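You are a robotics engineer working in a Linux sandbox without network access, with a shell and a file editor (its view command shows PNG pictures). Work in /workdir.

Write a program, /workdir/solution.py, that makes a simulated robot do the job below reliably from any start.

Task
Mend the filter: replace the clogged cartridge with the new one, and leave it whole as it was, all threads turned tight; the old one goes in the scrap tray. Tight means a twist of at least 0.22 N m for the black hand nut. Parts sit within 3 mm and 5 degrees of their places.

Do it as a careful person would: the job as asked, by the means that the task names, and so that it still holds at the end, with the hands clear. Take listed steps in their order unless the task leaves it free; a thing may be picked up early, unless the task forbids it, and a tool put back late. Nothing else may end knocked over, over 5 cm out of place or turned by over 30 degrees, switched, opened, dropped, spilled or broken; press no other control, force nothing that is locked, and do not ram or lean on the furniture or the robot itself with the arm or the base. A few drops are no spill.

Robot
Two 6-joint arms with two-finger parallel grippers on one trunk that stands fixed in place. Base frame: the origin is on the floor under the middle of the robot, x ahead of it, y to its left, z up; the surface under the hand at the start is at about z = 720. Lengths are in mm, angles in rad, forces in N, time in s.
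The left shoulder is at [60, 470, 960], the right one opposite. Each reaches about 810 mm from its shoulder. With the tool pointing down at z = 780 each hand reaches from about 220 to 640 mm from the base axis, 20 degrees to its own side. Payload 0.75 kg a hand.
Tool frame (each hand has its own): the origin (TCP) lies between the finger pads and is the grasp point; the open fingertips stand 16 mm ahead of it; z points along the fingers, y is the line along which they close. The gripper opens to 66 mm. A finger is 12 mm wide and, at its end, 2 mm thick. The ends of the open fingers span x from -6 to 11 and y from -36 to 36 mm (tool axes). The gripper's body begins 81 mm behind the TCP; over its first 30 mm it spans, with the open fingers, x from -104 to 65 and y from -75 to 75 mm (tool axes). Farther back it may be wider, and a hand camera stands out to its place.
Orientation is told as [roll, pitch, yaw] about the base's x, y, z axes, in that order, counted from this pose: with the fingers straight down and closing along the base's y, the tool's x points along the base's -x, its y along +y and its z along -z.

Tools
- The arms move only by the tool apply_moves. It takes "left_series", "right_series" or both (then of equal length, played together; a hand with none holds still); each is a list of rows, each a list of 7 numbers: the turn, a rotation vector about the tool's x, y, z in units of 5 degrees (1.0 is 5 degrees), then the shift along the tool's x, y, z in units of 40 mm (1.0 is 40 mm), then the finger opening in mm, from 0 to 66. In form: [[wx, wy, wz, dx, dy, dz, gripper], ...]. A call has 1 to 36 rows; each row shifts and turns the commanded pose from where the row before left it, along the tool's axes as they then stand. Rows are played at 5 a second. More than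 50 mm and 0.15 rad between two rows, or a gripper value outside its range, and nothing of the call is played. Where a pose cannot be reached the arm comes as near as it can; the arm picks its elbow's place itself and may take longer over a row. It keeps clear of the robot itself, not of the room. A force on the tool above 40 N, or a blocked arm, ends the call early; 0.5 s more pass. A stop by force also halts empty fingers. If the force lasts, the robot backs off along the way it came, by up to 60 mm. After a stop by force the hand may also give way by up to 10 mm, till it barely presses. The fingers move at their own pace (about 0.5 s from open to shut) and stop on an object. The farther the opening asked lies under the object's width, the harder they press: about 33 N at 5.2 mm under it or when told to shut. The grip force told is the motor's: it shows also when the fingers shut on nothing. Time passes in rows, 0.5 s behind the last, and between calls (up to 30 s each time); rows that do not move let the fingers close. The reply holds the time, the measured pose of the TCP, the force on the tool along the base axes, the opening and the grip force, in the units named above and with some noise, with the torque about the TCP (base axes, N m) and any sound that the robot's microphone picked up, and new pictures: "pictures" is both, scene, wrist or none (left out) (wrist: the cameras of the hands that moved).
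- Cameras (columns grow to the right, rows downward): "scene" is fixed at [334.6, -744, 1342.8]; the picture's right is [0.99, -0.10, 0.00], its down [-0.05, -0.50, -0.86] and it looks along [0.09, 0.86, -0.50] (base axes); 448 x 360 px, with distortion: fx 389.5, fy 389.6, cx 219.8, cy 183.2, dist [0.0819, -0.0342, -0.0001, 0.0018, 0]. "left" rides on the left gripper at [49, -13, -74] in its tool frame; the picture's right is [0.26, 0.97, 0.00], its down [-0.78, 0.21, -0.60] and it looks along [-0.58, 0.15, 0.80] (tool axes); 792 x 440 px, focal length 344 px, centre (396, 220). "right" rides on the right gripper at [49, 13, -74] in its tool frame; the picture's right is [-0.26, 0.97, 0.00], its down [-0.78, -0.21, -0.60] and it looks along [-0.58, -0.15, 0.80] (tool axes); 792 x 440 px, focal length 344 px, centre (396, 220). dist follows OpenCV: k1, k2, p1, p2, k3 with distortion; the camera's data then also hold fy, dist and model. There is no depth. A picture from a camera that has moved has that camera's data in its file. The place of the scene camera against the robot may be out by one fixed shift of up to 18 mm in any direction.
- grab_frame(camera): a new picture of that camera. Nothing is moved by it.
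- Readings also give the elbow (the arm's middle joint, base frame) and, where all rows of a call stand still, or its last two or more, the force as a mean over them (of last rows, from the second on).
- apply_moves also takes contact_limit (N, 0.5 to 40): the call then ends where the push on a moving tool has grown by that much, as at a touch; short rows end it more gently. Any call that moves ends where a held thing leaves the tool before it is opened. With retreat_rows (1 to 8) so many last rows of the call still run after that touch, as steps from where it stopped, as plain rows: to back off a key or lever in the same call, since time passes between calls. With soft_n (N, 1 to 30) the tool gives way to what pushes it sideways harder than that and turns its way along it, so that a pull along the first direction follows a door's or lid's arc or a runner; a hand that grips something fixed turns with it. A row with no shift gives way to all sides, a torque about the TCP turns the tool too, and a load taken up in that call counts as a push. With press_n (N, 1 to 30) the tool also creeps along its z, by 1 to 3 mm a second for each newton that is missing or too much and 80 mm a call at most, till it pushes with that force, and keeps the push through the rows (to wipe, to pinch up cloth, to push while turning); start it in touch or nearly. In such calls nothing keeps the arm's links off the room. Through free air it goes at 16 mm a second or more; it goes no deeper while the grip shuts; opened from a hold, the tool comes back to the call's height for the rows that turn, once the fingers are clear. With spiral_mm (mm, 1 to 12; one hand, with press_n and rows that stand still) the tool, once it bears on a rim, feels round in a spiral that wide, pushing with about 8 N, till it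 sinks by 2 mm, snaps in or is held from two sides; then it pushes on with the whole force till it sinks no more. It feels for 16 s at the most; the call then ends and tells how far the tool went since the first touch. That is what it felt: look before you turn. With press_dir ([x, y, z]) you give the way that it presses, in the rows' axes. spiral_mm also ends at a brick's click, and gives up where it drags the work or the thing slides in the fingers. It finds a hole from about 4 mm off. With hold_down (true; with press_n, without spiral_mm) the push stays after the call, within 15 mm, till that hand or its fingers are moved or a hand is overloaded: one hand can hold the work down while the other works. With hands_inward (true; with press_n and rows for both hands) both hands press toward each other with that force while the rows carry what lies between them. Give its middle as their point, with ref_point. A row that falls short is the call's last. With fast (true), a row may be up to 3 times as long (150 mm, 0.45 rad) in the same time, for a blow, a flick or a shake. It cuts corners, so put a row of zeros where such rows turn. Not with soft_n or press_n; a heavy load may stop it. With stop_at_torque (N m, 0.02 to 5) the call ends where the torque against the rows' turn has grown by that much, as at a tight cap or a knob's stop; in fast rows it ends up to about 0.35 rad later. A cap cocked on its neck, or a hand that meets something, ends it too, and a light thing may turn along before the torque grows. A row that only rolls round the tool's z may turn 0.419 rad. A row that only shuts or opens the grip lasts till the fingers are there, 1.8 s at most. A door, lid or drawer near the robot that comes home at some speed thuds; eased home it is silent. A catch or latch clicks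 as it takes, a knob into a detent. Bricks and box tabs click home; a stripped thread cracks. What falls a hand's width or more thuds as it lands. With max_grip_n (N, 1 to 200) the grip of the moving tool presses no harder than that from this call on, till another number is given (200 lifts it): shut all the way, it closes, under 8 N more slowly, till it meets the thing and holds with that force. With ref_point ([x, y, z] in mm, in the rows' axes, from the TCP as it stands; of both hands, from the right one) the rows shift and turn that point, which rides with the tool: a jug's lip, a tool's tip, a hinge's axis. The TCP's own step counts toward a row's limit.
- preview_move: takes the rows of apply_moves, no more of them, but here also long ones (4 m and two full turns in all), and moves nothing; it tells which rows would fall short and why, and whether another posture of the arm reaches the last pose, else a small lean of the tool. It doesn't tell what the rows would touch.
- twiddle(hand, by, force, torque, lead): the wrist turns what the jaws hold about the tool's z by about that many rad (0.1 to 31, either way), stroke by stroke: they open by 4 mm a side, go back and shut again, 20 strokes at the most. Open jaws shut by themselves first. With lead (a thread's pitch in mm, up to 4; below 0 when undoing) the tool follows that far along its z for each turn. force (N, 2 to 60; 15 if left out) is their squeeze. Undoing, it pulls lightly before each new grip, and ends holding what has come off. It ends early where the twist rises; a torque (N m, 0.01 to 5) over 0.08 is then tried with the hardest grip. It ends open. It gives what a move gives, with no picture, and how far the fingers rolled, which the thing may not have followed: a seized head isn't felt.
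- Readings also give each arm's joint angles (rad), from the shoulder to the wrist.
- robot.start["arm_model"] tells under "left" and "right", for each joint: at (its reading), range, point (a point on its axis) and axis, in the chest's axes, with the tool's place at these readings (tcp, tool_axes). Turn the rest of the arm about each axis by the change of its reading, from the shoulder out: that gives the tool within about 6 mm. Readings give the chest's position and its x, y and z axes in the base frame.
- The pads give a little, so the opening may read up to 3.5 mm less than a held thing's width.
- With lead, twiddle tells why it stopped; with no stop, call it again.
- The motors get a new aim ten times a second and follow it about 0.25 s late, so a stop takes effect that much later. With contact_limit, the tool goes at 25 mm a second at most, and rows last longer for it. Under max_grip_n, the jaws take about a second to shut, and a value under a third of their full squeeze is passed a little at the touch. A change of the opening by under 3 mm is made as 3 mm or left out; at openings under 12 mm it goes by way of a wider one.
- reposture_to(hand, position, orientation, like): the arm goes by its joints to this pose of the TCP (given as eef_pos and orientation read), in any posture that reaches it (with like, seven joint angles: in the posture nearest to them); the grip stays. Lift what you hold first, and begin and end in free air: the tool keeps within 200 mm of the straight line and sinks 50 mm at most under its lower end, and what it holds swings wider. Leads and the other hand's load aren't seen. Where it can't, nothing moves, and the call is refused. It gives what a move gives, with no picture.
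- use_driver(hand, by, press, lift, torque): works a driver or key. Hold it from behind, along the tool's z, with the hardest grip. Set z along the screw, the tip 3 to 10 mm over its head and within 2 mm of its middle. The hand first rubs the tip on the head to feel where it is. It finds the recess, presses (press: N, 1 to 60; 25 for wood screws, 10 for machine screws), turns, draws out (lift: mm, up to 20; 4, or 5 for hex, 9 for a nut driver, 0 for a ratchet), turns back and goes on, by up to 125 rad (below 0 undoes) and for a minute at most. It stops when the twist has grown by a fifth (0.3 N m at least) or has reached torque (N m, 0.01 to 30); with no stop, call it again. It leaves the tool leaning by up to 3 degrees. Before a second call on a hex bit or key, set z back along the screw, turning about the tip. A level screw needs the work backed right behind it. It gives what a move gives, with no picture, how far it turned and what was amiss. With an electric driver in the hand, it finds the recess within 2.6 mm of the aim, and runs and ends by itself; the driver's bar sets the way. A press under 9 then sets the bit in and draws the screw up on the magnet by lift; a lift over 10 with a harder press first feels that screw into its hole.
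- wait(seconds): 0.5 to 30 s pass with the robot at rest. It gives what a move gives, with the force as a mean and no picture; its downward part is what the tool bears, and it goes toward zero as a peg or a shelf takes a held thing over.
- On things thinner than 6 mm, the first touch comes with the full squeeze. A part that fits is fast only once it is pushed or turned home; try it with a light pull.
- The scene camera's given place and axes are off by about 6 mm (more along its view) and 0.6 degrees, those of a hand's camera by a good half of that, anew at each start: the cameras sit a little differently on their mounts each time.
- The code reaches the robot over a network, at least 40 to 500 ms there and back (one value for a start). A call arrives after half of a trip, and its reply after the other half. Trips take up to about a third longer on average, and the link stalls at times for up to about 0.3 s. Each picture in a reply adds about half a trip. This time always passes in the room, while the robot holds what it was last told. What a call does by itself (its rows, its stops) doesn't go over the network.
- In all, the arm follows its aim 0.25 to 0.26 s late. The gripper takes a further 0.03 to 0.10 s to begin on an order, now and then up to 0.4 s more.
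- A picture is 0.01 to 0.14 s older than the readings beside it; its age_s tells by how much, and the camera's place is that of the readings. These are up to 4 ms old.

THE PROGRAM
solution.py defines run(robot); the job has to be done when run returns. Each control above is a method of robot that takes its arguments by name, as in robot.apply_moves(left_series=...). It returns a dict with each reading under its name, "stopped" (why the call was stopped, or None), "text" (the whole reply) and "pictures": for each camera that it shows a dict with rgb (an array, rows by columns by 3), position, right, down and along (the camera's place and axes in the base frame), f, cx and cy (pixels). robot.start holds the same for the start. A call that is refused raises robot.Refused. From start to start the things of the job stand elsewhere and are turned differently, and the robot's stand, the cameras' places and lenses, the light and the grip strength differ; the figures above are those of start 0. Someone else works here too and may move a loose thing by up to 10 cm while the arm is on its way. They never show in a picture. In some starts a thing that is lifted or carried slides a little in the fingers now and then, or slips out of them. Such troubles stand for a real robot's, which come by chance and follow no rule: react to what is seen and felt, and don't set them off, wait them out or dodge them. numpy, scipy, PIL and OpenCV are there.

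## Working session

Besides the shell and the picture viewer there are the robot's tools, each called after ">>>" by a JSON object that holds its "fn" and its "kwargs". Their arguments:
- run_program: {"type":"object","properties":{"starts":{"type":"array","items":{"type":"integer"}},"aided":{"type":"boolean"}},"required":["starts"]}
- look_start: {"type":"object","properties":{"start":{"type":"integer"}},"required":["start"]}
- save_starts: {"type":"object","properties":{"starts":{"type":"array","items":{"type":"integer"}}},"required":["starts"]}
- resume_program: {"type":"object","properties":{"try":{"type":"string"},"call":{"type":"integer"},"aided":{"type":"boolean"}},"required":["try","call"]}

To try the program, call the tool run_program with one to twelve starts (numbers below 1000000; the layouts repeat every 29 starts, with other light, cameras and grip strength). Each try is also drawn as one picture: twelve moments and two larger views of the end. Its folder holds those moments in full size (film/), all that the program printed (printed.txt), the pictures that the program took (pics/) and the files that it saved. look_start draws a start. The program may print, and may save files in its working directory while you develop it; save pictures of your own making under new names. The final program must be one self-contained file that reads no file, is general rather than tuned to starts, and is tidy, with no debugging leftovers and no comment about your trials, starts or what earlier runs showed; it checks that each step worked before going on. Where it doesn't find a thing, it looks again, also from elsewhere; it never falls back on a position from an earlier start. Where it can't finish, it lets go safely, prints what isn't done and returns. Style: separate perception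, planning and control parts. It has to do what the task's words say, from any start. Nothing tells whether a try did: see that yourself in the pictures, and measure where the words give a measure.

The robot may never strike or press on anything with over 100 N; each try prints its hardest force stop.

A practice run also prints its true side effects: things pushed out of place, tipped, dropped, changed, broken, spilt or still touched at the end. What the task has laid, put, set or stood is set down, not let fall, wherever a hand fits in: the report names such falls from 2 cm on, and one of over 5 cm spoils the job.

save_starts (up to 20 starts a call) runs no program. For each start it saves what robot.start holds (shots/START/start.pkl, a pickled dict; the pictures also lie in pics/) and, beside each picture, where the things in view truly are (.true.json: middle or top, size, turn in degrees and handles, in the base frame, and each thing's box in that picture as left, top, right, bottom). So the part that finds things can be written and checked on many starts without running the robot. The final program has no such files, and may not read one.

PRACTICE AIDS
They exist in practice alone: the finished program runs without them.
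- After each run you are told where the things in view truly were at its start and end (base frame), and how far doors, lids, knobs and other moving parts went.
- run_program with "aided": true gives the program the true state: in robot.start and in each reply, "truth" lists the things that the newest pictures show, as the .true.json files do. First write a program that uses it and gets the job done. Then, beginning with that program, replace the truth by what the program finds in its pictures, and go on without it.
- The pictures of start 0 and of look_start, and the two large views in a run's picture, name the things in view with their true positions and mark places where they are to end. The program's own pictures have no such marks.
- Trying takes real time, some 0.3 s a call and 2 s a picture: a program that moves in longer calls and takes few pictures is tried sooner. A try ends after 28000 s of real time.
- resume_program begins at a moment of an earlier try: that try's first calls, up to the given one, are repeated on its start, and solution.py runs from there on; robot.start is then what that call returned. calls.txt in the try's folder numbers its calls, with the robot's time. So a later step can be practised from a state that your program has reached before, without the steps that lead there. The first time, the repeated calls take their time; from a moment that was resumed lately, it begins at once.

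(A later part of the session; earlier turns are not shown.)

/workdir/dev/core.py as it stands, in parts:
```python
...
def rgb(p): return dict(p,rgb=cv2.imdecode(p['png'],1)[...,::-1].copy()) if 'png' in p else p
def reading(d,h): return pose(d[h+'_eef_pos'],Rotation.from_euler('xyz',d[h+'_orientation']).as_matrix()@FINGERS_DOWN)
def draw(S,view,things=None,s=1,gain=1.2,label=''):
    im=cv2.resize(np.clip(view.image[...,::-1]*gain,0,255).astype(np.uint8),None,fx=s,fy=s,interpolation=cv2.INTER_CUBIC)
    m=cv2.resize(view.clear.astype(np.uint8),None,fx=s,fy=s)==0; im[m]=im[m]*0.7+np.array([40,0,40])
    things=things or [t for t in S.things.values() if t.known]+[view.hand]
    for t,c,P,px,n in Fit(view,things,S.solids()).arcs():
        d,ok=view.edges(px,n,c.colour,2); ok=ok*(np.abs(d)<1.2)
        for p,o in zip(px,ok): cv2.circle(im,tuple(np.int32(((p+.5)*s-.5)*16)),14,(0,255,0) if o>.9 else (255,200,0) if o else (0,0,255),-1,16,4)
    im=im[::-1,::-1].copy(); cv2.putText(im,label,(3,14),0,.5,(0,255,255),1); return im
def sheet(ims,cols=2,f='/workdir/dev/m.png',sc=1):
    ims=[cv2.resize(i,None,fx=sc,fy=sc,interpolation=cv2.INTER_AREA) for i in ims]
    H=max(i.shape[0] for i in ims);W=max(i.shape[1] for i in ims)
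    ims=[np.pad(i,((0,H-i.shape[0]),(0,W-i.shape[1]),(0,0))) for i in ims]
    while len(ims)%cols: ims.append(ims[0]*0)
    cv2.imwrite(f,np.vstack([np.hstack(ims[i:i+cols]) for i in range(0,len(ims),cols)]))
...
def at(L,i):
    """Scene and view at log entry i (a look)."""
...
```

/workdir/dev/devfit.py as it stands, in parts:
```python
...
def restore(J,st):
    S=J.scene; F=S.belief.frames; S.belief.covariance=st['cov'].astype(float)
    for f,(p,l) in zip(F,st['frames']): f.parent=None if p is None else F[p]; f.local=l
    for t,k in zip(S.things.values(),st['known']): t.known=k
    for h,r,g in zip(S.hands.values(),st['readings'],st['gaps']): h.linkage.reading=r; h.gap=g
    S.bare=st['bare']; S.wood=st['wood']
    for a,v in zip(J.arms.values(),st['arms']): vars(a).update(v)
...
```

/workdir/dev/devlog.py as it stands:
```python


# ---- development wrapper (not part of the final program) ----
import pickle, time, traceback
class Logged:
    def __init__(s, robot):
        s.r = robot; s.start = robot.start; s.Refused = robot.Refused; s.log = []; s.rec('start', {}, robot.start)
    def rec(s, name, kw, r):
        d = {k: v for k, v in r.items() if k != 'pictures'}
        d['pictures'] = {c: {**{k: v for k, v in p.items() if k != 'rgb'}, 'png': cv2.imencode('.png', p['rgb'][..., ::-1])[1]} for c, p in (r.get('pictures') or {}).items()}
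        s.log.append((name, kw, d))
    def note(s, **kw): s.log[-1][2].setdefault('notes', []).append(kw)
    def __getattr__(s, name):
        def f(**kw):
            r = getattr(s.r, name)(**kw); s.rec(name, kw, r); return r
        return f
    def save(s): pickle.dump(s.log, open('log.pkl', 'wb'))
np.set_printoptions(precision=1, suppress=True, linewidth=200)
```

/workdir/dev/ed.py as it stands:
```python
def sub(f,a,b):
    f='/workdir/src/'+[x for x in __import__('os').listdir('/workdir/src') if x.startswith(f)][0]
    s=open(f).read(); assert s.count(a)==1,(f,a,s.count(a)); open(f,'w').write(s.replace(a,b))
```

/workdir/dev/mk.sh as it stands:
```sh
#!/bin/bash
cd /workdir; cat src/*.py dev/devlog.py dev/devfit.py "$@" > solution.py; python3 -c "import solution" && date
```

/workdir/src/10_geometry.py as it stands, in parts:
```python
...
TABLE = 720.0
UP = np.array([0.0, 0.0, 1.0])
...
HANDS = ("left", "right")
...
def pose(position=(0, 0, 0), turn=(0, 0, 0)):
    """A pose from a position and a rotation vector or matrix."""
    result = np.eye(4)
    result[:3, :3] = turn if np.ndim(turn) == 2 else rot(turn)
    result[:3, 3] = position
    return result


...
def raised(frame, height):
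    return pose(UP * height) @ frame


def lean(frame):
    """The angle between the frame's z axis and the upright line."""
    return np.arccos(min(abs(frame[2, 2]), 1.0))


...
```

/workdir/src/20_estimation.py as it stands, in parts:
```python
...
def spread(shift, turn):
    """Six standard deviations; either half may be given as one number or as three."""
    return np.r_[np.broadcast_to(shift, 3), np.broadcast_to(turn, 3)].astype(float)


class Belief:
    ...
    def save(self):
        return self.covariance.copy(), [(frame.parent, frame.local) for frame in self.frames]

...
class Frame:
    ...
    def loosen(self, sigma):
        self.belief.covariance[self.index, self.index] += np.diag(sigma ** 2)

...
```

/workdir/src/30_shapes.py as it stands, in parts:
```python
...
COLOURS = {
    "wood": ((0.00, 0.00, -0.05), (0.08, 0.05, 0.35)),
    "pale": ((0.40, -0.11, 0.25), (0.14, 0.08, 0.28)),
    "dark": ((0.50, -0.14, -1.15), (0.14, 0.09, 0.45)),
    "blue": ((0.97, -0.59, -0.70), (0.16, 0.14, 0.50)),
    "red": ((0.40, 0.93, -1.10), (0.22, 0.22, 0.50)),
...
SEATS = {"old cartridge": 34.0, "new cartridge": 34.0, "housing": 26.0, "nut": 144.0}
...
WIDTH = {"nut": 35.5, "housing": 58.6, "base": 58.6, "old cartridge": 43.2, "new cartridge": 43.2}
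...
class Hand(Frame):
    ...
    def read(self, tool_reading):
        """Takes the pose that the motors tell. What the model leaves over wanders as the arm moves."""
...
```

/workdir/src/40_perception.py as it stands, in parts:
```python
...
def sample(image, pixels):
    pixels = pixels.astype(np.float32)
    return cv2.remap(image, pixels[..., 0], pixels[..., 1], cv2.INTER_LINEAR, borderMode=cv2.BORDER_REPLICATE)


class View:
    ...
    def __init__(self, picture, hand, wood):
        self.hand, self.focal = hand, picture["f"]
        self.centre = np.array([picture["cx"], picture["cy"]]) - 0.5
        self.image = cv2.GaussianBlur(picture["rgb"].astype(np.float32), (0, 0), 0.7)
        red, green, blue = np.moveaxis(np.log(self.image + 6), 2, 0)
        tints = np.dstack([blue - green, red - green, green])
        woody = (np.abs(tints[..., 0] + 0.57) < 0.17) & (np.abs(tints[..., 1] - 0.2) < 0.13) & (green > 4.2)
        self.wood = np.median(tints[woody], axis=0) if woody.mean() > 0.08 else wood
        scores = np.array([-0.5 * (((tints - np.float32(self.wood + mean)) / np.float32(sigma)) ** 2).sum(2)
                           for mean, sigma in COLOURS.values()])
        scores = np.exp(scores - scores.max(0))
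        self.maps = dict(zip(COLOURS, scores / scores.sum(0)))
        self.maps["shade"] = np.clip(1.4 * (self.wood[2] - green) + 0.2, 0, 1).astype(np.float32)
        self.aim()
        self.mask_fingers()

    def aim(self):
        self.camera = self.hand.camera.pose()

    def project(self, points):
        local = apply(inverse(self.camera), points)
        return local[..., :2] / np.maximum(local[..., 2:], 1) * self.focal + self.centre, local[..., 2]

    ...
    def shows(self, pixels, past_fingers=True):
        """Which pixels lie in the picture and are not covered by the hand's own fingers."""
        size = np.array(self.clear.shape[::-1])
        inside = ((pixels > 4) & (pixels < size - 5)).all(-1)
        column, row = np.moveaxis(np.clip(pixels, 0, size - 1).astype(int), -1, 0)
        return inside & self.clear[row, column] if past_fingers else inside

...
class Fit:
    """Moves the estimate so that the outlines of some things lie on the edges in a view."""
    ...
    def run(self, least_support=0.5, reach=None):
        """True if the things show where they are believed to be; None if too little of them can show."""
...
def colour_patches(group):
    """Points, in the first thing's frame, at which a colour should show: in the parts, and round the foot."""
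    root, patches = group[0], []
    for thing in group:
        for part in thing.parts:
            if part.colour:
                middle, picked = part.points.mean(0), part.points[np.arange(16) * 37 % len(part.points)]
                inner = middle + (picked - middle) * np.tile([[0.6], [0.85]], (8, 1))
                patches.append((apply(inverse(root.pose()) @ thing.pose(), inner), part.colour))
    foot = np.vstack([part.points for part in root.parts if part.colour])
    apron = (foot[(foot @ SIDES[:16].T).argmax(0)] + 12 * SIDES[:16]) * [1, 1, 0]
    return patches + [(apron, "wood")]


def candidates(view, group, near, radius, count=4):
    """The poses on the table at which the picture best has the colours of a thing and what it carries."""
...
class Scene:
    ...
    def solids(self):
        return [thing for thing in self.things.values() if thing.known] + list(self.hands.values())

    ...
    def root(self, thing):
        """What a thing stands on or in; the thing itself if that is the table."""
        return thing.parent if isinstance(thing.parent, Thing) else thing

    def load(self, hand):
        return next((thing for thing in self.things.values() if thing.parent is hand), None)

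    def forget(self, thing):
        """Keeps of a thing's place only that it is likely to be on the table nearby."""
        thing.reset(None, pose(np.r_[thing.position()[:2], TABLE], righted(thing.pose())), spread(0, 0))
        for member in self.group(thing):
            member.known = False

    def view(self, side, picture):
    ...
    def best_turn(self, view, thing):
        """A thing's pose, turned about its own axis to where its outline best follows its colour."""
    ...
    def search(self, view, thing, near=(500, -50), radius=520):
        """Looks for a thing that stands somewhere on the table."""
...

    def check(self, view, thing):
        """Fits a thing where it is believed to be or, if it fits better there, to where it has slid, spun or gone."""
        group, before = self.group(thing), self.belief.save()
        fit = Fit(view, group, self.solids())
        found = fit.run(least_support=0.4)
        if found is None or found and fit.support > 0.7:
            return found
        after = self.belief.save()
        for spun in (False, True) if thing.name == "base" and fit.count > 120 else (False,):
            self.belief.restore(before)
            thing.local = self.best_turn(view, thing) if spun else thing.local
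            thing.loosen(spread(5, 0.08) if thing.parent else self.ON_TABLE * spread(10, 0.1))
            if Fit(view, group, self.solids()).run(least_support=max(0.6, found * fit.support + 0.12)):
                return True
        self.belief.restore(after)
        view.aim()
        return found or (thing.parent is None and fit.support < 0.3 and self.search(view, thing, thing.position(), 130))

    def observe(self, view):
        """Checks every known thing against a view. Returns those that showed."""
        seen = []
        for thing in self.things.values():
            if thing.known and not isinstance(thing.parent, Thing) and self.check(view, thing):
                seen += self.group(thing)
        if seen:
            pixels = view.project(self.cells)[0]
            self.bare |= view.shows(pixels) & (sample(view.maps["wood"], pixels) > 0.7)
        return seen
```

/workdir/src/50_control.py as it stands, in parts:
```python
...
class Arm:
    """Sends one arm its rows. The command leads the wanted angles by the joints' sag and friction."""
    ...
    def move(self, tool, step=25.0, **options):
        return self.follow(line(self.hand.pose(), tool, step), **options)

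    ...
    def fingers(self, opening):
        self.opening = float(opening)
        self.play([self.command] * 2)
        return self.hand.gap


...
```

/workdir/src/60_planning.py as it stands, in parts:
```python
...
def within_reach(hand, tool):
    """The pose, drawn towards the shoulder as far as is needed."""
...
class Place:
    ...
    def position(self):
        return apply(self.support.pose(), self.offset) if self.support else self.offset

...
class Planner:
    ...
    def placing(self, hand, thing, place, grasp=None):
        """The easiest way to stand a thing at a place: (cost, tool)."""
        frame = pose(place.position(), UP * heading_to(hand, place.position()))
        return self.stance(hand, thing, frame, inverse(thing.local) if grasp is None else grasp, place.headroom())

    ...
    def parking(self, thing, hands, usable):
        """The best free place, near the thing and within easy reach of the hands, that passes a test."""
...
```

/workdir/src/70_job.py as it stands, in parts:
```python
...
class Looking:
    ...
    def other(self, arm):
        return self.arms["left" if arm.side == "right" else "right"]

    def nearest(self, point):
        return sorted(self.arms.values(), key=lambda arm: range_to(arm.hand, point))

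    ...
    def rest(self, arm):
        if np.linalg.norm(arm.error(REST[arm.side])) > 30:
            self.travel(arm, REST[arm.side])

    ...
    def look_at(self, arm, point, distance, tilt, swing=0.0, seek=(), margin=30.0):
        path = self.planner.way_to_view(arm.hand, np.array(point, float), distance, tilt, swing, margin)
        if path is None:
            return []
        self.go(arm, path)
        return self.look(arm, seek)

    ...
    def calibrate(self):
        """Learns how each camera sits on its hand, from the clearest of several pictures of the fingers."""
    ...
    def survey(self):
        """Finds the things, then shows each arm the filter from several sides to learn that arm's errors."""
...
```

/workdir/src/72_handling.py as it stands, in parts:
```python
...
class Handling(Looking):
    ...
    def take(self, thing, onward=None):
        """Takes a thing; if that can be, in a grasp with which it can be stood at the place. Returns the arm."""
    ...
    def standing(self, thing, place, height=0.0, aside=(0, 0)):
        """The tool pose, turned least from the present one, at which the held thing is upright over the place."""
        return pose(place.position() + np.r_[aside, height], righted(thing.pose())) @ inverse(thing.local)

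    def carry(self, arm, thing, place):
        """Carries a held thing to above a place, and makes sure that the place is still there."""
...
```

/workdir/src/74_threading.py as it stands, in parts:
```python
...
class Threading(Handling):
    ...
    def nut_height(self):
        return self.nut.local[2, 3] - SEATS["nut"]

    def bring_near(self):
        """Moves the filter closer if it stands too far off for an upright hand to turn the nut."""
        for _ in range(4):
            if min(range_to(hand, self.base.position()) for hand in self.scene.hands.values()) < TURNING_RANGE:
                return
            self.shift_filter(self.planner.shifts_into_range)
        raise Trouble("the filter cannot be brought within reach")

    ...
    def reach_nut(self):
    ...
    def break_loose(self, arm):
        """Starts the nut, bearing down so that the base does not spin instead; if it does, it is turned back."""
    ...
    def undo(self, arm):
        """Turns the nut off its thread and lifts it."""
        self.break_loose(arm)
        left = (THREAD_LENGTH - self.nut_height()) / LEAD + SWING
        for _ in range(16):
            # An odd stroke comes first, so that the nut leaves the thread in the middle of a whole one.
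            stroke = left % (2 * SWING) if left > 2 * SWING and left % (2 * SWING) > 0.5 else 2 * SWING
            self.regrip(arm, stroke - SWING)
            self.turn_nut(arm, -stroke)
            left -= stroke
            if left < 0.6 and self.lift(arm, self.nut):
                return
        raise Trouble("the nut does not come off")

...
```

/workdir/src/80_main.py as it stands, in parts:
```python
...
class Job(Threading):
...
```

```bash
cd /workdir && export OMP_NUM_THREADS=1 && cat > dev/inject.py <<'E'
# dev only: let go on purpose, once each, when a held thing passes given heights
DROPS=[('nut','rod+',15),('housing','rod+',30),('old cartridge','rod+',60),('old cartridge','down',50),('new cartridge','table+',30),('new cartridge','rod-',40),('housing','rod-',40),('nut','table+',30)]
_fo=Arm.follow; PHASE=['']
def _follow(s,path,**k):
    r=_fo(s,path,**k); S=s.rig.scene; t=S.load(s.hand)
    if t:
        b=S.things['base']; on=np.hypot(*(t.position()-b.position())[:2])<25; h=t.position()[2]-TABLE-(SEATS[t.name] if on else 0)
        kind={'lift':'rod+' if on else 'table+','mount':'rod-','set_down':'down','carry':'carry'}.get(PHASE[0])
        for d in DROPS:
            if d[:2]==(t.name,kind) and (h>d[2] if kind[-1]=='+' or kind=='carry' else h<d[2]):
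                DROPS.remove(d); print('The drop',t.name[:3],kind,int(h),'#%d'%len(s.rig.robot.log)); s.fingers(WIDTH[t.name]+7); s.fingers(0); break
    return r
Arm.follow=_follow
for _n in ('lift','mount','set_down','carry','let_go','park'):
    def _w(f,n):
        def g(*a,**k):
            PHASE[0]=n
            try: return f(*a,**k)
            finally: PHASE[0]=''
        return g
    setattr(Handling,_n,_w(getattr(Handling,_n),_n))
E
dev/mk.sh dev/full.py dev/inject.py
```

```text
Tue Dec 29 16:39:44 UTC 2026
```

>>> {"fn": "run_program", "kwargs": {"starts": [1022,1025], "aided": true}}

```text
start 1022: the program ran to its end; ended at 832 s after 436 calls; force stops 0; side effects: none; picture: runs/032_start1022/film.png
truly, at the start (base frame, mm): water filter base middle [396.0, 7.0, 797.0], turned -113.0 degrees; new cartridge middle [539.0, -143.0, 770.0], turned 178.0 degrees; clear filter housing middle [405.0, 50.0, 805.0], turned -113.0 degrees; black hand nut middle [405.0, 50.0, 877.0], turned -113.0 degrees; clogged cartridge middle [405.0, 50.0, 804.0], turned -113.0 degrees; filter scrap top [510.0, 240.0, 724.0], turned -87.0 degrees; scrap tray middle [510.0, 240.0, 737.0], turned -87.0 degrees
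truly, at the end (base frame, mm): water filter base middle [397.0, 7.0, 797.0], turned -112.0 degrees; new cartridge middle [539.0, -143.0, 770.0], turned 178.0 degrees; clear filter housing middle [351.0, 382.0, 779.0], turned -46.0 degrees; black hand nut middle [299.0, 222.0, 733.0], turned -76.0 degrees; clogged cartridge middle [516.0, 240.0, 774.0], turned -98.0 degrees; filter scrap top [510.0, 240.0, 724.0], turned -87.0 degrees; scrap tray middle [510.0, 240.0, 737.0], turned -87.0 degrees
settles [17  3  0  0  0  1] calls 437 t 832.1
The drop nut rod+ 24 #112 | The drop hou rod+ 36 #143 | Trouble: the housing does not come to stand | The drop old rod+ 128 #188 | Trouble: the old cartridge has slipped out of the fingers | The drop old down 47 #221 | Trouble: the old cartridge has slipped out of the fingers | Trouble: the old cartridge cannot be found | Trouble: the old cartridge cannot be found | Trouble: the old cartridge cannot be found | Not done: put the old cartridge in the tray; put the new cartridge in; put the housing on; do the nut up tight
AT ['#155', '#189', '#222', '#292', '#361']

start 1025: the program ran to its end; ended at 900 s after 504 calls; force stops 0; side effects: none; picture: runs/032_start1025/film.png
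truly, at the start (base frame, mm): water filter base middle [414.0, 44.0, 797.0], turned -68.0 degrees; new cartridge middle [599.0, -105.0, 770.0], turned 66.0 degrees; clear filter housing middle [390.0, 81.0, 805.0], turned -68.0 degrees; black hand nut middle [390.0, 81.0, 877.0], turned -68.0 degrees; clogged cartridge middle [390.0, 81.0, 804.0], turned -68.0 degrees; filter scrap top [610.0, 140.0, 724.0], turned -87.0 degrees; scrap tray middle [610.0, 140.0, 737.0], turned -87.0 degrees
truly, at the end (base frame, mm): water filter base middle [419.0, 53.0, 797.0], turned -55.0 degrees; new cartridge middle [599.0, -105.0, 770.0], turned 66.0 degrees; clear filter housing middle [538.0, 379.0, 779.0], turned -14.0 degrees; black hand nut middle [408.0, 288.0, 733.0], turned -48.0 degrees; clogged cartridge middle [614.0, 139.0, 774.0], turned -33.0 degrees; filter scrap top [610.0, 140.0, 724.0], turned -87.0 degrees
settles [23  5  0  0  0  2] calls 505 t 900.1
The drop nut rod+ 26 #115 | Trouble: the nut has slipped out of the fingers | #140 twist -0.76 | #149 twist -0.16 | The drop hou rod+ 39 #190 | Trouble: the housing has slipped out of the fingers | The drop old rod+ 132 #249 | Trouble: the old cartridge has slipped out of the fingers | The drop old down 49 #287 | Trouble: the old cartridge has slipped out of the fingers | Trouble: the old cartridge cannot be found | Trouble: the old cartridge cannot be found | Trouble: the old cartridge cannot be found | Not done: put the old cartridge in the tray; put the new cartridge in; put the housing on; do the nut up tight
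AT ['#116', '#193', '#250', '#288', '#358', '#429']
```

```bash
cd /workdir && python3 dev/tr.py 032_start1022 108 158 | grep -E "look|g0" | sed -E 's/ est .*//; s/Tz.*q5/q5/' | cut -c1-120; sed -n '/^#1[14][0-9] [lr] /p;/^#15[0-9] [lr] /p' runs/032_start1022/trace.txt | cut -c1-200; python3 dev/tr.py 032_start1025 112 165 | grep -E "look|g0" | sed -E 's/ est .* nh/ nh/; s/H .* nh/nh/' | cut -c1-120
```

```text
108 l n13 roll -5.20 g0 pos [406.8 50.5 893.1] F [6 -7 5.] q5 2.57 gap 35.8 
109 l n6 roll 0.00 g0 pos [405.9 51.3 899.6] F [-4 6 -3.] q5 2.58 gap 35.8 
110 look r rod [404.9 50.5 720 ] y-112 t0 N [404 51 891.] y68 t1 H [405 50 805.] y-112 t0
111 l n7 roll -0.00 g0 pos [406.3 50.8 910.3] F [13 -16 0.] q5 2.58 gap 35.8 
113 l n2 roll 0.00 g0 pos [406.2 51.1 910.1] F [4 -5 -1.] q5 2.58 gap 35.6 
114 look r rod [404.9 50.5 720 ] y-112 t0 N [405 50 885.] y68 t0 H [405 50 805.] y-112 t0
115 l n4 roll 0.00 g0 pos [406.6 50.8 910 ] F [-2 3 -0.] q5 2.58 gap 35.6 
116 look l rod [404.9 50.5 720 ] y-112 t0 N [405 50 885.] y68 t0 H [405 50 805.] y-112 t0
118 l n28 roll 2.52 g0 pos [305.8 221.9 927.1] F [2 -2 1.] q5 -0.05 gap 35.6 
119 look l rod [404.9 50.5 720 ] y-112 t0 N [299 223 901.] y-77 t10 H [405 50 805.] y-112 t0
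120 l n8 roll 0.01 g0 pos [305.2 220.8 803.9] F [1 -1 -1.] q5 -0.08 gap 35.6 
121 look l rod [404.9 50.5 720 ] y-112 t0 N [299 222 778.] y-77 t10 H [405 50 805.] y-112 t0
122 l n7 roll 0.00 g0 pos [304.3 221.8 766.2] F [-2 2 -0.] q5 -0.09 gap 35.6 
123 l n4 roll -0.00 g0 pos [304.8 221.7 762.4] F [-5 4 1.] q5 -0.09 gap 35.6 
124 l n4 roll 0.00 g0 pos [305.3 221.2 760.2] F [-3 3 4.] q5 -0.09 gap 35.6 
125 l n6 roll 0.00 g0 pos [304.8 221.6 759.9] F [2 -4 1.] q5 -0.08 gap 35.6 
126 l n1 roll -0.00 g0 pos [304.8 221.7 760 ] F [-4 4 0.] q5 -0.08 gap 35.6 
129 look l rod [404.9 50.5 720 ] y-112 t0 N [299 222 733.] y-76 t0 H [405 50 805.] y-112 t0
132 look l rod [404.9 50.5 720 ] y-112 t0 N [299 222 733.] y-76 t0 H [405 50 805.] y-112 t0
134 look l rod [404.9 50.5 720 ] y-112 t0 N [299 222 733.] y-76 t0 H [405 50 805.] y-112 t0
138 look r rod [404.9 50.5 720 ] y-112 t0 N [299 222 733.] y-76 t0 H [405 50 805.] y-112 t0
139 l n2 roll 0.00 g0 pos [405.8 50.5 836.5] F [-2 3 1.] q5 -0.02 gap 58.5 
140 l n9 roll 0.00 g0 pos [404.5 51.9 851.7] F [-4 4 -5.] q5 -0.03 gap 58.5 
141 look r rod [404.9 50.5 720 ] y-112 t0 N [299 222 733.] y-76 t0 H [404 52 820.] y-112 t0
142 l n10 roll -0.00 g0 pos [405.6 51.7 872.9] F [8 -10 -2.] q5 -0.02 gap 58.5 
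144 l n2 roll 0.00 g0 pos [405.6 51.5 873.4] F [2 -3 0.] q5 -0.02 gap 58.5 
145 look r rod [404.9 50.5 720 ] y-112 t0 N [299 222 733.] y-76 t0 H [405 51 805.] y-112 t0
146 l n10 roll -0.01 g0 pos [405.8 51.6 973.7] F [-5 7 -6.] q5 -0.03 gap 58.5 
147 look l rod [404.9 50.5 720 ] y-112 t0 N [299 222 733.] y-76 t0 H [405 51 906.] y-112 t1
149 l n22 roll -1.12 g0 pos [348.8 411.2 993.8] F [6 -1 -3.] q5 0.41 gap 58.5 
150 look l rod [404.9 50.5 720 ] y-112 t0 N [299 222 733.] y-76 t0 H [353 402 925.] y-47 t7
151 l n8 roll 0.01 g0 pos [346.8 409.8 872.5] F [1 0 1.] q5 0.38 gap 58.5 
152 look l rod [404.9 50.5 720 ] y-112 t0 N [299 222 733.] y-76 t0 H [352 402 804.] y-47 t7
153 l n7 roll 0.00 g0 pos [358.8 403.4 846.5] F [2 -2 19.] q5 0.36 gap 59.1 
154 l n4 roll 0.01 g0 pos [351.4 405.2 846 ] F [2 -2 5.] q5 0.37 gap 58.8 
155 l n6 roll -0.00 g0 pos [351.7 405.5 846 ] F [3 -0 -1.] q5 0.37 gap 58.8 
157 l n13 roll -0.02 g0 pos [352.7 408.3 995.1] F [2 -1 1.] q5 0.41 gap 58.8 
#110 r base 165 0.95 0.7 | nut 21 0.47 0.5 | nut NO 19 0.54 0.4 | new 130 0.96 1.2 | tray 45 0.69 0.2 | tray NO 45 0.72 0.1   [nut [ -0.    0.7 158.1] lean 0.6]
#114 r base 165 0.94 0.2 | nut NO 21 0.06 0.1 | nut NO 24 0.42 1.5 | new 130 0.97 0.7 | tray 45 0.67 0.2 | tray NO 45 0.68 0.1   [nut [  0.3   0.5 168.6] lean 0.5]
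#116 l base 311 0.87 1.5 | nut NO 80 0.14 4.2 | nut 93 0.77 4.1 | tray 21 0.95 1.1   [nut [ -0.5   2.4 151.4] lean 10.2]
#119 l base 130 0.88 0.3 | nut 97 0.77 1.0 | tray 43 0.65 0.2 | tray NO 43 0.63 0.1   [nut [-104.   173.5  168.1] lean 0.7]
#141 r base 95 0.86 0.2 | hous 31 0.79 0.6 | new 117 0.94 0.4 | tray 38 0.71 0.3   [hous [-1.5  2.  41.7] lean 0.3]
#145 r base 126 0.77 0.3 | hous NO 27 0.04 0.1 | hous 50 0.62 5.0 | new 116 0.95 0.4 | tray 32 0.69 0.1 | tray NO 32 0.69 0.1   [hous [-10.8 -10.6  45. ] lean 6.6]
#147 l base 88 0.64 0.5 | base NO 88 0.64 0.4 | hous NO 177 0.09 0.6 | hous NO 172 0.04 0.6 | tray 85 0.87 1.5   [hous [-11.2  -9.9 145.6] lean 6.7]
#150 l hous NO 176 0.04 0.4 | hous NO 168 0.09 1.7 | tray 50 0.97 0.3   [hous [-42.8 333.8 166.9] lean 0.2]
#152 l hous NO 177 0.04 0.7 | hous NO 171 0.06 0.8 | tray NO 46 0.35 1.0 | tray 51 0.75 1.7   [hous [-43.9 333.5  45.2] lean 0.1]
112 l n6 roll 0.01 g0 pos [389.9 86.7 902.8] F [-1 2 -3.] Tz 0.03 q5 2.62 gap 35.0 
113 look r rod [389.5 83.4 720 ] y-65 t0 N [389 84 891.] y118 t1 nh -122.2
114 l n7 roll 0.00 g0 pos [390.1 86.5 914.9] F [10 -11 1.] Tz 0.02 q5 2.62 gap 35.0 
116 l n2 roll 0.00 g0 pos [390.3 86.6 915.8] F [6 -8 0.] Tz -0.02 q5 2.62 gap 0.0 
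124 look l rod [389.5 83.4 720 ] y-65 t0 N [390 83 884.] y115 t0 nh 7.1
127 look l rod [389.5 83.4 720 ] y-65 t0 N [390 83 884.] y115 t0 nh 7.5
129 look l rod [389.5 83.4 720 ] y-65 t0 N [390 83 884.] y115 t0 nh 7.4
133 look r rod [389.5 83.4 720 ] y-65 t0 N [390 83 884.] y115 t0 nh 7.4
136 look l rod [389.5 83.4 720 ] y-65 t0 N [390 83 884.] y115 t0 nh 7.3
138 l n2 roll 0.00 g0 pos [390.3 86.4 897 ] F [8 -9 5.] Tz -0.02 q5 -2.56 gap 34.9 
139 l n5 roll 0.00 g0 pos [390.3 86.5 897 ] F [4 -5 15.] Tz -0.03 q5 -2.56 gap 34.9 
140 l n6 roll -0.45 g0 pos [389.7 85.7 896.3] F [-5 8 12.] Tz -0.75 q5 -2.20 gap 35.5 
141 l n6 roll 0.45 g0 pos [389.7 85.2 896.2] F [-3 2 12.] Tz 0.03 q5 -2.55 gap 35.5 
142 l n1 roll -0.01 g0 pos [389.2 85.2 896.3] F [-10 10 -1.] Tz 0.04 q5 -2.55 gap 35.5 
145 look l rod [386.8 83.3 720 ] y-55 t0 N [387 83 884.] y107 t0 nh 7.4
147 l n2 roll 0.00 g0 pos [388.3 85.5 896.1] F [-3 4 0.] Tz 0.02 q5 -2.57 gap 35.5 
148 l n5 roll -0.00 g0 pos [388.5 85.5 895.9] F [2 -2 21.] Tz -0.08 q5 -2.57 gap 35.5 
149 l n6 roll -0.45 g0 pos [388.7 85.8 896 ] F [-3 4 20.] Tz -0.16 q5 -2.13 gap 35.5 
150 l n1 roll 0.02 g0 pos [388.7 85.8 896.1] F [-4 4 0.] Tz 0.04 q5 -2.13 gap 35.5 
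153 look l rod [386.8 83.3 720 ] y-55 t0 N [387 83 884.] y132 t0 nh 7.6
155 l n2 roll 0.00 g0 pos [387.9 85.4 895.6] F [7 -8 2.] Tz -0.04 q5 -2.57 gap 35.7 
156 l n13 roll -5.20 g0 pos [387.6 85.5 896.3] F [2 -2 -0.] Tz -0.04 q5 2.62 gap 35.7 
157 l n6 roll 0.01 g0 pos [386.5 86.2 903 ] F [2 -2 -2.] Tz 0.00 q5 2.63 gap 35.7 
158 look r rod [386.8 83.3 720 ] y-55 t0 N [386 83 892.] y70 t1 nh -122.5
159 l n7 roll 0.00 g0 pos [387.1 85.5 914.4] F [0 -0 -1.] Tz -0.04 q5 2.62 gap 35.7 
160 look r rod [386.8 83.3 720 ] y-55 t0 N [387 83 903.] y69 t1 nh -122.5
161 l n4 roll -0.00 g0 pos [387.1 85.3 912 ] F [3 -2 0.] Tz -0.02 q5 2.62 gap 35.7 
162 look l rod [386.8 83.3 720 ] y-55 t0 N [387 82 901.] y69 t1 nh -122.7
```

```bash
cd /workdir && export OMP_NUM_THREADS=1 && cat > /tmp/e.py <<'E'
exec(open('/workdir/dev/ed.py').read())
s=open('/workdir/src/40_perception.py').read()
a=s.index('    def check(self, view, thing):'); b=s.index('    def observe(self, view):')
new='''    def restarts(self, view, thing, count):
        """Poses from which to fit a thing anew: it may have slid in the fingers, or slid or spun on the table."""
        yield thing.local
        if thing.parent:
            yield from [thing.local @ pose(UP * -slid) for slid in (9, 18, 27, 36) if slid < thing.height]
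        elif thing.name == "base" and count > 120:
            yield self.best_turn(view, thing)

    def check(self, view, thing):
        """Fits a thing where it is believed to be or, if it fits better there, to where it has slid, spun or gone."""
        group, before = self.group(thing), self.belief.save()
        fit = Fit(view, group, self.solids())
        found = fit.run(least_support=0.4)
        if found is None or found and fit.support > 0.7:
            return found
        best, least = self.belief.save(), max(0.58 + 7 / max(fit.count, 20), found * fit.support + 0.12)
        self.belief.restore(before)
        for thing.local in self.restarts(view, thing, fit.count):
            thing.loosen(spread(4, 0.08) if thing.parent else self.ON_TABLE * spread(10, 0.1))
            again = Fit(view, group, self.solids())
            if again.run(least_support=least):
                found, best, least = True, self.belief.save(), again.support
            self.belief.restore(before)
            if least > 0.8 and found:
                break
        self.belief.restore(best)
        view.aim()
        return found or (thing.parent is None and fit.support < 0.3 and self.search(view, thing, thing.position(), 130))

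'''
open('/workdir/src/40_perception.py','w').write(s[:a]+new+s[b:])
sub('40','''    return patches + [(apron, "wood")]''','''    return patches + [(apron, "ground" if root.name == "old cartridge" else "wood")]''')
sub('40','''        self.maps["shade"] =''','''        self.maps["ground"] = self.maps["wood"] + self.maps["red"]  # the table top or the tray
        self.maps["shade"] =''')
sub('74','''        self.break_loose(arm)
        left =''','''        if self.nut_height() < 2.5:
            self.break_loose(arm)
        left =''')
E
python3 /tmp/e.py; cat > dev/y9.py <<'E'
exec(open('/workdir/dev/core.py').read()); exec(open('/workdir/dev/devfit.py').read().split('def snapshot')[0])
# replay looks from the state before them: y9.py RUN [seek=name] looks...
L=load(sys.argv[1]); seek=[a[5:] for a in sys.argv[2:] if a.startswith('seek=')]; ims=[]
def before(L,i):
    j=i-1
    while not [n for n in L[j][2].get('notes',[]) if 'state' in n]: j-=1
    S,_=at(L,j)
    for h in HANDS: S.hands[h].read(reading(L[i-1][2] if 'left_eef_pos' in L[i-1][2] else L[i-2][2],h)); S.hands[h].gap=float((L[i-1][2] if 'left_eef_pos' in L[i-1][2] else L[i-2][2])[h+'_finger_gap'])
    (c,p),=L[i][2]['pictures'].items(); return S,S.view(c,rgb(p))
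for i in [int(a) for a in sys.argv[2:] if a.isdigit()]:
    S,v=before(L,i); FITS.clear(); t0=time.time(); S.observe(v)
    for n in seek:
        t=[t for k,t in S.things.items() if k.startswith(n)][0]
        if t.known: S.forget(t)
        print('found',S.search(v,t),t.position(),t.pose()[:3,2])
    print(i,' | '.join(FITS),*['[%s %s %.1f]'%(t.name[:3],t.position()+t.pose()[:3,2]*t.height/2,np.degrees(lean(t.pose()))) for t in S.things.values() if isinstance(t.parent,Hand)],'%.1fs'%(time.time()-t0))
    ims.append(draw(S,v,label=str(i)))
sheet(ims,sc=.7)
E
python3 dev/y9.py 032_start1022 114 116 145 | cut -c1-330; grep -E "^#2[2-9][0-9] [lr] " runs/032_start1022/trace.txt | cut -c1-120 | head -8
```

```text
114 base 166 0.94 0.2 | nut NO 21 0.06 0.1 | nut NO 23 0.20 1.5 | nut NO 33 0.65 1.8 | nut NO 34 0.70 0.2 | new 130 0.97 0.7 | tray 45 0.67 0.2 | tray NO 45 0.68 0.1 [nut [403.6  47.1 901.6] 0.5] 0.7s
116 base 311 0.87 1.5 | nut NO 80 0.14 4.2 | nut 96 0.75 4.9 | nut 93 0.80 3.1 | nut 92 0.83 2.2 | tray 21 0.95 1.1 [nut [403.9  46.7 883.7] 9.8] 0.9s
145 base 124 0.78 0.3 | hous NO 27 0.04 0.1 | hous NO 54 0.53 4.6 | hous NO 50 0.49 4.4 | hous NO 49 0.65 3.2 | hous 38 0.87 1.9 | new 116 0.95 0.4 | tray 35 0.69 0.1 | tray NO 35 0.69 0.0 [hou [401.3  44.9 808.6] 1.2] 0.8s
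#229 l base 112 0.91 0.8 | hous 79 0.91 0.5 | tray 117 0.77 1.1
#232 r base 149 0.98 0.4 | new 31 0.63 0.3 | new NO 31 0.60 0.1 | tray 77 0.75 0.3
#234 r base 116 0.93 0.2 | new 83 0.80 0.3
#237 l base 171 0.82 0.3 | tray 132 0.84 0.9
#240 r base 49 0.96 0.3 | new 69 0.90 0.1
#243 l base 108 0.83 0.4 | hous 107 0.85 0.4 | nut 39 0.92 0.5 | new 66 0.82 0.3 | tray 71 0.72 0.3
#246 r base 81 0.93 0.7
#248 r base 58 1.00 0.8 | new 106 0.80 0.9 | tray 36 0.94 0.6
```

```bash
cd /workdir && export OMP_NUM_THREADS=1 && python3 dev/y9.py 032_start1022 116 && cp dev/m.png dev/m1.png && python3 dev/y9.py 032_start1022 seek=old 229 237 243 | cut -c1-250; python3 - <<'E'
import cv2,numpy as np
a=cv2.imread('/workdir/dev/m1.png');b=cv2.imread('/workdir/dev/m.png');h=a.shape[0];w=a.shape[1]//2
b[h:,w:]=a[:,:w];cv2.imwrite('/workdir/dev/m.png',b)
E
```

```text
116 base 311 0.87 1.5 | nut NO 80 0.14 4.2 | nut 96 0.75 4.9 | nut 93 0.80 3.1 | nut 92 0.83 2.2 | tray 21 0.95 1.1 [nut [403.9  46.7 883.7] 9.8] 0.8s
found False [333.3 283.2 720. ] [-0.  0.  1.]
229 base 112 0.91 0.8 | hous 79 0.91 0.5 | old NO 337 0.04 0.6 | old NO 341 0.13 0.4 | old NO 327 0.15 2.2 | old NO 310 0.14 2.2 | old NO 297 0.08 2.2 | old NO 279 0.08 3.0 1.3s
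found True [519.9 235.9 720. ] [0. 0. 1.]
237 base 171 0.82 0.3 | tray 132 0.84 0.9 | old 49 0.90 0.4 0.2s
found False [513.7 237.4 720. ] [ 0. -0.  1.]
243 base 108 0.83 0.4 | hous 107 0.85 0.4 | nut 39 0.92 0.5 | new 66 0.82 0.3 | tray 71 0.72 0.3 0.2s
```

View /workdir/dev/m.png

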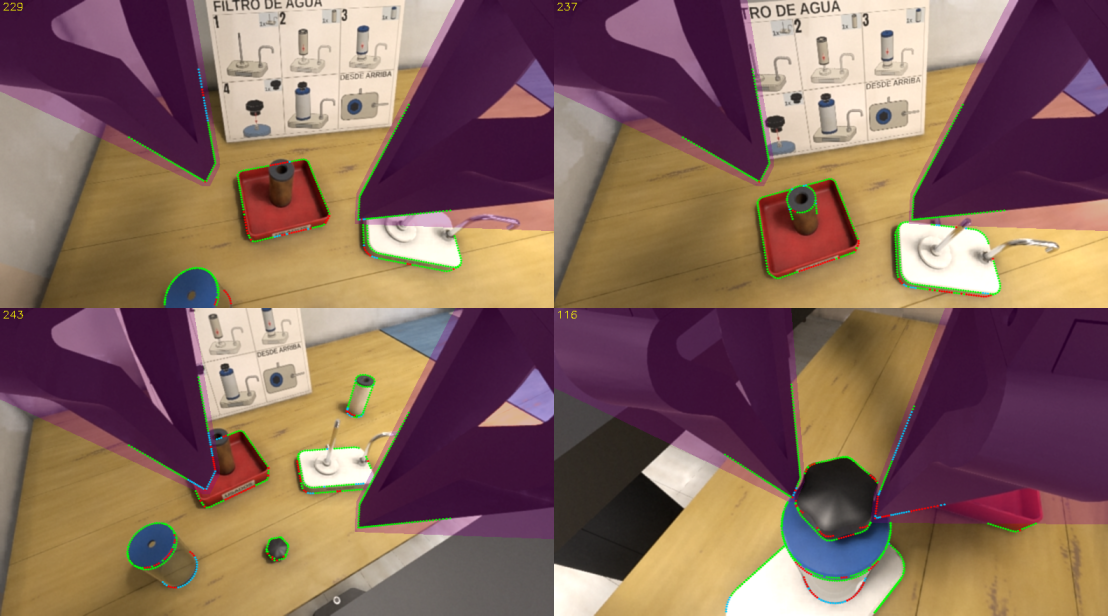

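```bash
cd /workdir && export OMP_NUM_THREADS=1 && cat > dev/drops.py <<'E'
# dev only: drop each part from a height while moving, and watch how it lands
NAMES={'nut':'black hand nut','housing':'clear filter housing','old cartridge':'clogged cartridge','new cartridge':'new cartridge'}
def mend(J):
    J.calibrate(); J.survey(); R=J.rig.robot; rng=np.random.default_rng(int(abs(J.base.position()[1])))
    def where(t):
        T=[x for x in R.grab_frame(camera='scene')['truth'] if x['name']==NAMES[t.name]]
        return T[0] if T else None
    def drop(a,t):
        spot=J.planner.parking(t,{a.hand},lambda s:J.planner.placing(a.hand,t,s)[0]<1.5); J.carry(a,t,spot)
        h=rng.choice([45,90,170]); a.move(J.standing(t,spot,h)); J.rest(J.other(a))
        a.opening=min(66,WIDTH[t.name]+6); a.move(pose((0,20*rng.choice([-1,1]),0))@a.hand.pose(),7); J.scene.forget(t); a.fingers(66)
        tr=[where(t)]; a.move(within_reach(a.hand,raised(a.hand.pose(),max(0,1000-a.hand.position()[2])))); J.rest(a); tr.append(where(t)); R.wait(seconds=10); tr.append(where(t))
        print('The',t.name[:3],h,spot.position()[:2],*['%s t%s'%(x['centre'],x['tilt']) if x else '-' for x in tr])
        if tr[-1]:
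            p=np.array(tr[-1]['centre']); b=J.nearest(p)[0]
            for d,sw in ((450,0),(300,0.5)): J.look_at(b,p,d,.05,sw); print('The #%d'%(len(R.log)-1))
            k=(np.linalg.norm(J.scene.cells[...,:2]-p[:2],axis=2)<90); BAD.append(k); J.rest(b)
    BAD=[]; fp=J.planner.free_places
    def free(t):
        for k in BAD: J.scene.bare&=~k
        return fp(t)
    J.planner.free_places=free
    J.bring_near(); a=J.reach_nut(); J.undo(a); drop(a,J.nut)
    for t in (J.housing,J.old,J.new): drop(J.take(t),t)
Job.mend=mend
E
dev/mk.sh dev/full.py dev/drops.py; sed -i 's/l\[:110\]/l[:170]/' dev/full.py; dev/mk.sh dev/full.py dev/drops.py
```

```text
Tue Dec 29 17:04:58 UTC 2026
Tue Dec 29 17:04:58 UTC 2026
```

>>> {"fn": "run_program", "kwargs": {"starts": [2,8,10], "aided": true}}

```text
start 2: the program ran to its end; ended at 408 s after 216 calls; force stops 0; side effects: filter nut on the floor; picture: runs/033_start2/film.png
truly, at the start (base frame, mm): water filter base middle [434.0, 51.0, 797.0], turned -76.0 degrees; new cartridge middle [611.0, -106.0, 770.0], turned -146.0 degrees; clear filter housing middle [415.0, 91.0, 805.0], turned -76.0 degrees; black hand nut middle [415.0, 91.0, 877.0], turned -76.0 degrees; clogged cartridge middle [415.0, 91.0, 804.0], turned -76.0 degrees; filter scrap top [610.0, 240.0, 724.0], turned -87.0 degrees; scrap tray middle [610.0, 240.0, 737.0], turned -87.0 degrees
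truly, at the end (base frame, mm): water filter base middle [435.0, 52.0, 797.0], turned -75.0 degrees; new cartridge middle [472.0, -201.0, 770.0], turned 106.0 degrees; clear filter housing middle [401.0, 287.0, 779.0], turned -74.0 degrees; black hand nut middle [182.0, 2033.0, 16.0], turned -39.0 degrees; clogged cartridge middle [455.0, 421.0, 770.0], turned -36.0 degrees
settles [16  3  1  0  1] calls 217 t 408.3
The nut 170 [400. 290.] [63.0, 1848.0, 19.0] t90 [182.0, 2033.0, 16.0] t58 [182.0, 2033.0, 16.0] t58 | The #117 | The #117 | The hou 45 [400. 290.] [401.0, 287.0, 779.0] t0 [401.0, 287.0, 779.0] t0 [401.0, 287.0, 779.0] t0 | The #149 | The #151 | The old 45 [450. 420.] [455.0, 421.0, 770.0] t0 [455.0, 421.0, 770.0] t0 [455.0, 421.0, 770.0] t0 | The #182 | The #184 | The new 45 [ 470. -200.] [472.0, -201.0, 770.0] t0 [472.0, -201.0, 770.0] t0 [472.0, -201.0, 770.0] t0 | The #213 | The #215
AT []

start 8: the program ran to its end; ended at 446 s after 224 calls; force stops 0; side effects: filter old was dropped, not set down; picture: runs/033_start8/film.png
truly, at the start (base frame, mm): water filter base middle [425.0, -204.0, 797.0], turned -60.0 degrees; new cartridge middle [616.0, -230.0, 770.0], turned -1.0 degrees; clear filter housing middle [396.0, -172.0, 805.0], turned -60.0 degrees; black hand nut middle [396.0, -172.0, 877.0], turned -60.0 degrees; clogged cartridge middle [396.0, -172.0, 804.0], turned -60.0 degrees; filter scrap top [560.0, 140.0, 724.0], turned -87.0 degrees; scrap tray middle [560.0, 140.0, 737.0], turned -87.0 degrees
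truly, at the end (base frame, mm): water filter base middle [436.0, -199.0, 797.0], turned -50.0 degrees; new cartridge middle [615.0, -331.0, 770.0], turned -13.0 degrees; clear filter housing middle [481.0, -444.0, 779.0], turned -150.0 degrees; black hand nut middle [398.0, -302.0, 733.0], turned 88.0 degrees; clogged cartridge middle [349.0, 9.0, 770.0], turned -2.0 degrees; filter scrap top [560.0, 140.0, 724.0], turned -87.0 degrees
settles [17  2  2] calls 225 t 446.0
#59 twist -0.13 | The nut 90 [ 420. -410.] [398.0, -302.0, 733.0] t180 [398.0, -302.0, 733.0] t180 [398.0, -302.0, 733.0] t180 | The #125 | The #128 | The hou 45 [ 480. -470.] [495.0, -444.0, 784.0] t12 [481.0, -444.0, 779.0] t0 [481.0, -444.0, 779.0] t0 | The #159 | The #162 | The old 90 [350.  10.] [349.0, 9.0, 770.0] t0 [349.0, 9.0, 770.0] t0 [349.0, 9.0, 770.0] t0 | The #194 | The #196 | The new 90 [ 620. -330.] [615.0, -331.0, 770.0] t0 [615.0, -331.0, 770.0] t0 [615.0, -331.0, 770.0] t0 | The #221 | The #223
AT []

start 10: the program ran to its end; ended at 486 s after 228 calls; force stops 0; side effects: filter old was dropped, not set down; picture: runs/033_start10/film.png
truly, at the start (base frame, mm): water filter base middle [414.0, 44.0, 797.0], turned -68.0 degrees; new cartridge middle [599.0, -105.0, 770.0], turned 66.0 degrees; clear filter housing middle [390.0, 81.0, 805.0], turned -68.0 degrees; black hand nut middle [390.0, 81.0, 877.0], turned -68.0 degrees; clogged cartridge middle [390.0, 81.0, 804.0], turned -68.0 degrees; filter scrap top [610.0, 140.0, 724.0], turned -87.0 degrees; scrap tray middle [610.0, 140.0, 737.0], turned -87.0 degrees
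truly, at the end (base frame, mm): water filter base middle [415.0, 46.0, 797.0], turned -66.0 degrees; new cartridge middle [389.0, -226.0, 742.0], turned 109.0 degrees; clear filter housing middle [529.0, 349.0, 779.0], turned -29.0 degrees; black hand nut middle [344.0, 336.0, 733.0], turned 118.0 degrees; clogged cartridge middle [347.0, 200.0, 770.0], turned -62.0 degrees; filter scrap top [610.0, 140.0, 724.0], turned -87.0 degrees
settles [14  7] calls 229 t 486.2
The nut 170 [400. 290.] [344.0, 336.0, 733.0] t180 [344.0, 336.0, 733.0] t180 [344.0, 336.0, 733.0] t180 | The #127 | The #130 | The hou 45 [530. 350.] [528.0, 341.0, 782.0] t7 [529.0, 349.0, 779.0] t0 [529.0, 349.0, 779.0] t0 | The #161 | The #163 | The old 170 [350. 200.] [347.0, 200.0, 770.0] t0 [347.0, 200.0, 770.0] t0 [347.0, 200.0, 770.0] t0 | The #196 | The #198 | The new 90 [ 470. -200.] [389.0, -226.0, 742.0] t90 [389.0, -226.0, 742.0] t90 [389.0, -226.0, 742.0] t90 | The #225 | The #227
AT []
```

```bash
cd /workdir && export OMP_NUM_THREADS=1 && cat > /tmp/d.py <<'E'
import sys; sys.argv=['','032_start1022']
exec(open('/workdir/dev/y9.py').read().split('for i in [int')[0])
for i in (229,237,243):
    S,v=before(L,i); S.observe(v); t=S.things['old cartridge']; S.forget(t)
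    for P,c in colour_patches([t]):
        px=v.project(P+[517,237,722])[0]; print(i,c,{k:round(float(sample(v.maps[k],px[None]).mean()),2) for k in COLOURS},v.shows(px).mean())
    print([c[:2,3].round().tolist() for c in candidates(v,[t],(500,-50),520,8)])
E
python3 /tmp/d.py
```

```text
229 dark {'wood': 0.0, 'pale': 0.0, 'dark': 0.0, 'blue': 0.0, 'red': 0.33, 'brown': 0.67} 1.0
229 brown {'wood': 0.0, 'pale': 0.0, 'dark': 0.22, 'blue': 0.0, 'red': 0.15, 'brown': 0.63} 1.0
229 dark {'wood': 0.0, 'pale': 0.01, 'dark': 0.99, 'blue': 0.0, 'red': 0.0, 'brown': 0.0} 1.0
229 ground {'wood': 0.0, 'pale': 0.0, 'dark': 0.0, 'blue': 0.0, 'red': 0.81, 'brown': 0.19} 1.0
[]
237 dark {'wood': 0.0, 'pale': 0.0, 'dark': 0.0, 'blue': 0.0, 'red': 0.19, 'brown': 0.81} 1.0
237 brown {'wood': 0.0, 'pale': 0.01, 'dark': 0.24, 'blue': 0.0, 'red': 0.07, 'brown': 0.68} 1.0
237 dark {'wood': 0.0, 'pale': 0.02, 'dark': 0.98, 'blue': 0.0, 'red': 0.0, 'brown': 0.0} 1.0
237 ground {'wood': 0.0, 'pale': 0.0, 'dark': 0.18, 'blue': 0.0, 'red': 0.75, 'brown': 0.06} 1.0
[[533.0, 228.0]]
243 dark {'wood': 0.0, 'pale': 0.0, 'dark': 0.0, 'blue': 0.0, 'red': 0.37, 'brown': 0.63} 0.875
243 brown {'wood': 0.0, 'pale': 0.0, 'dark': 0.12, 'blue': 0.0, 'red': 0.11, 'brown': 0.76} 0.6875
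243 dark {'wood': 0.0, 'pale': 0.01, 'dark': 0.99, 'blue': 0.0, 'red': 0.0, 'brown': 0.0} 0.625
243 ground {'wood': 0.0, 'pale': 0.0, 'dark': 0.19, 'blue': 0.0, 'red': 0.58, 'brown': 0.23} 0.6875
[]
```

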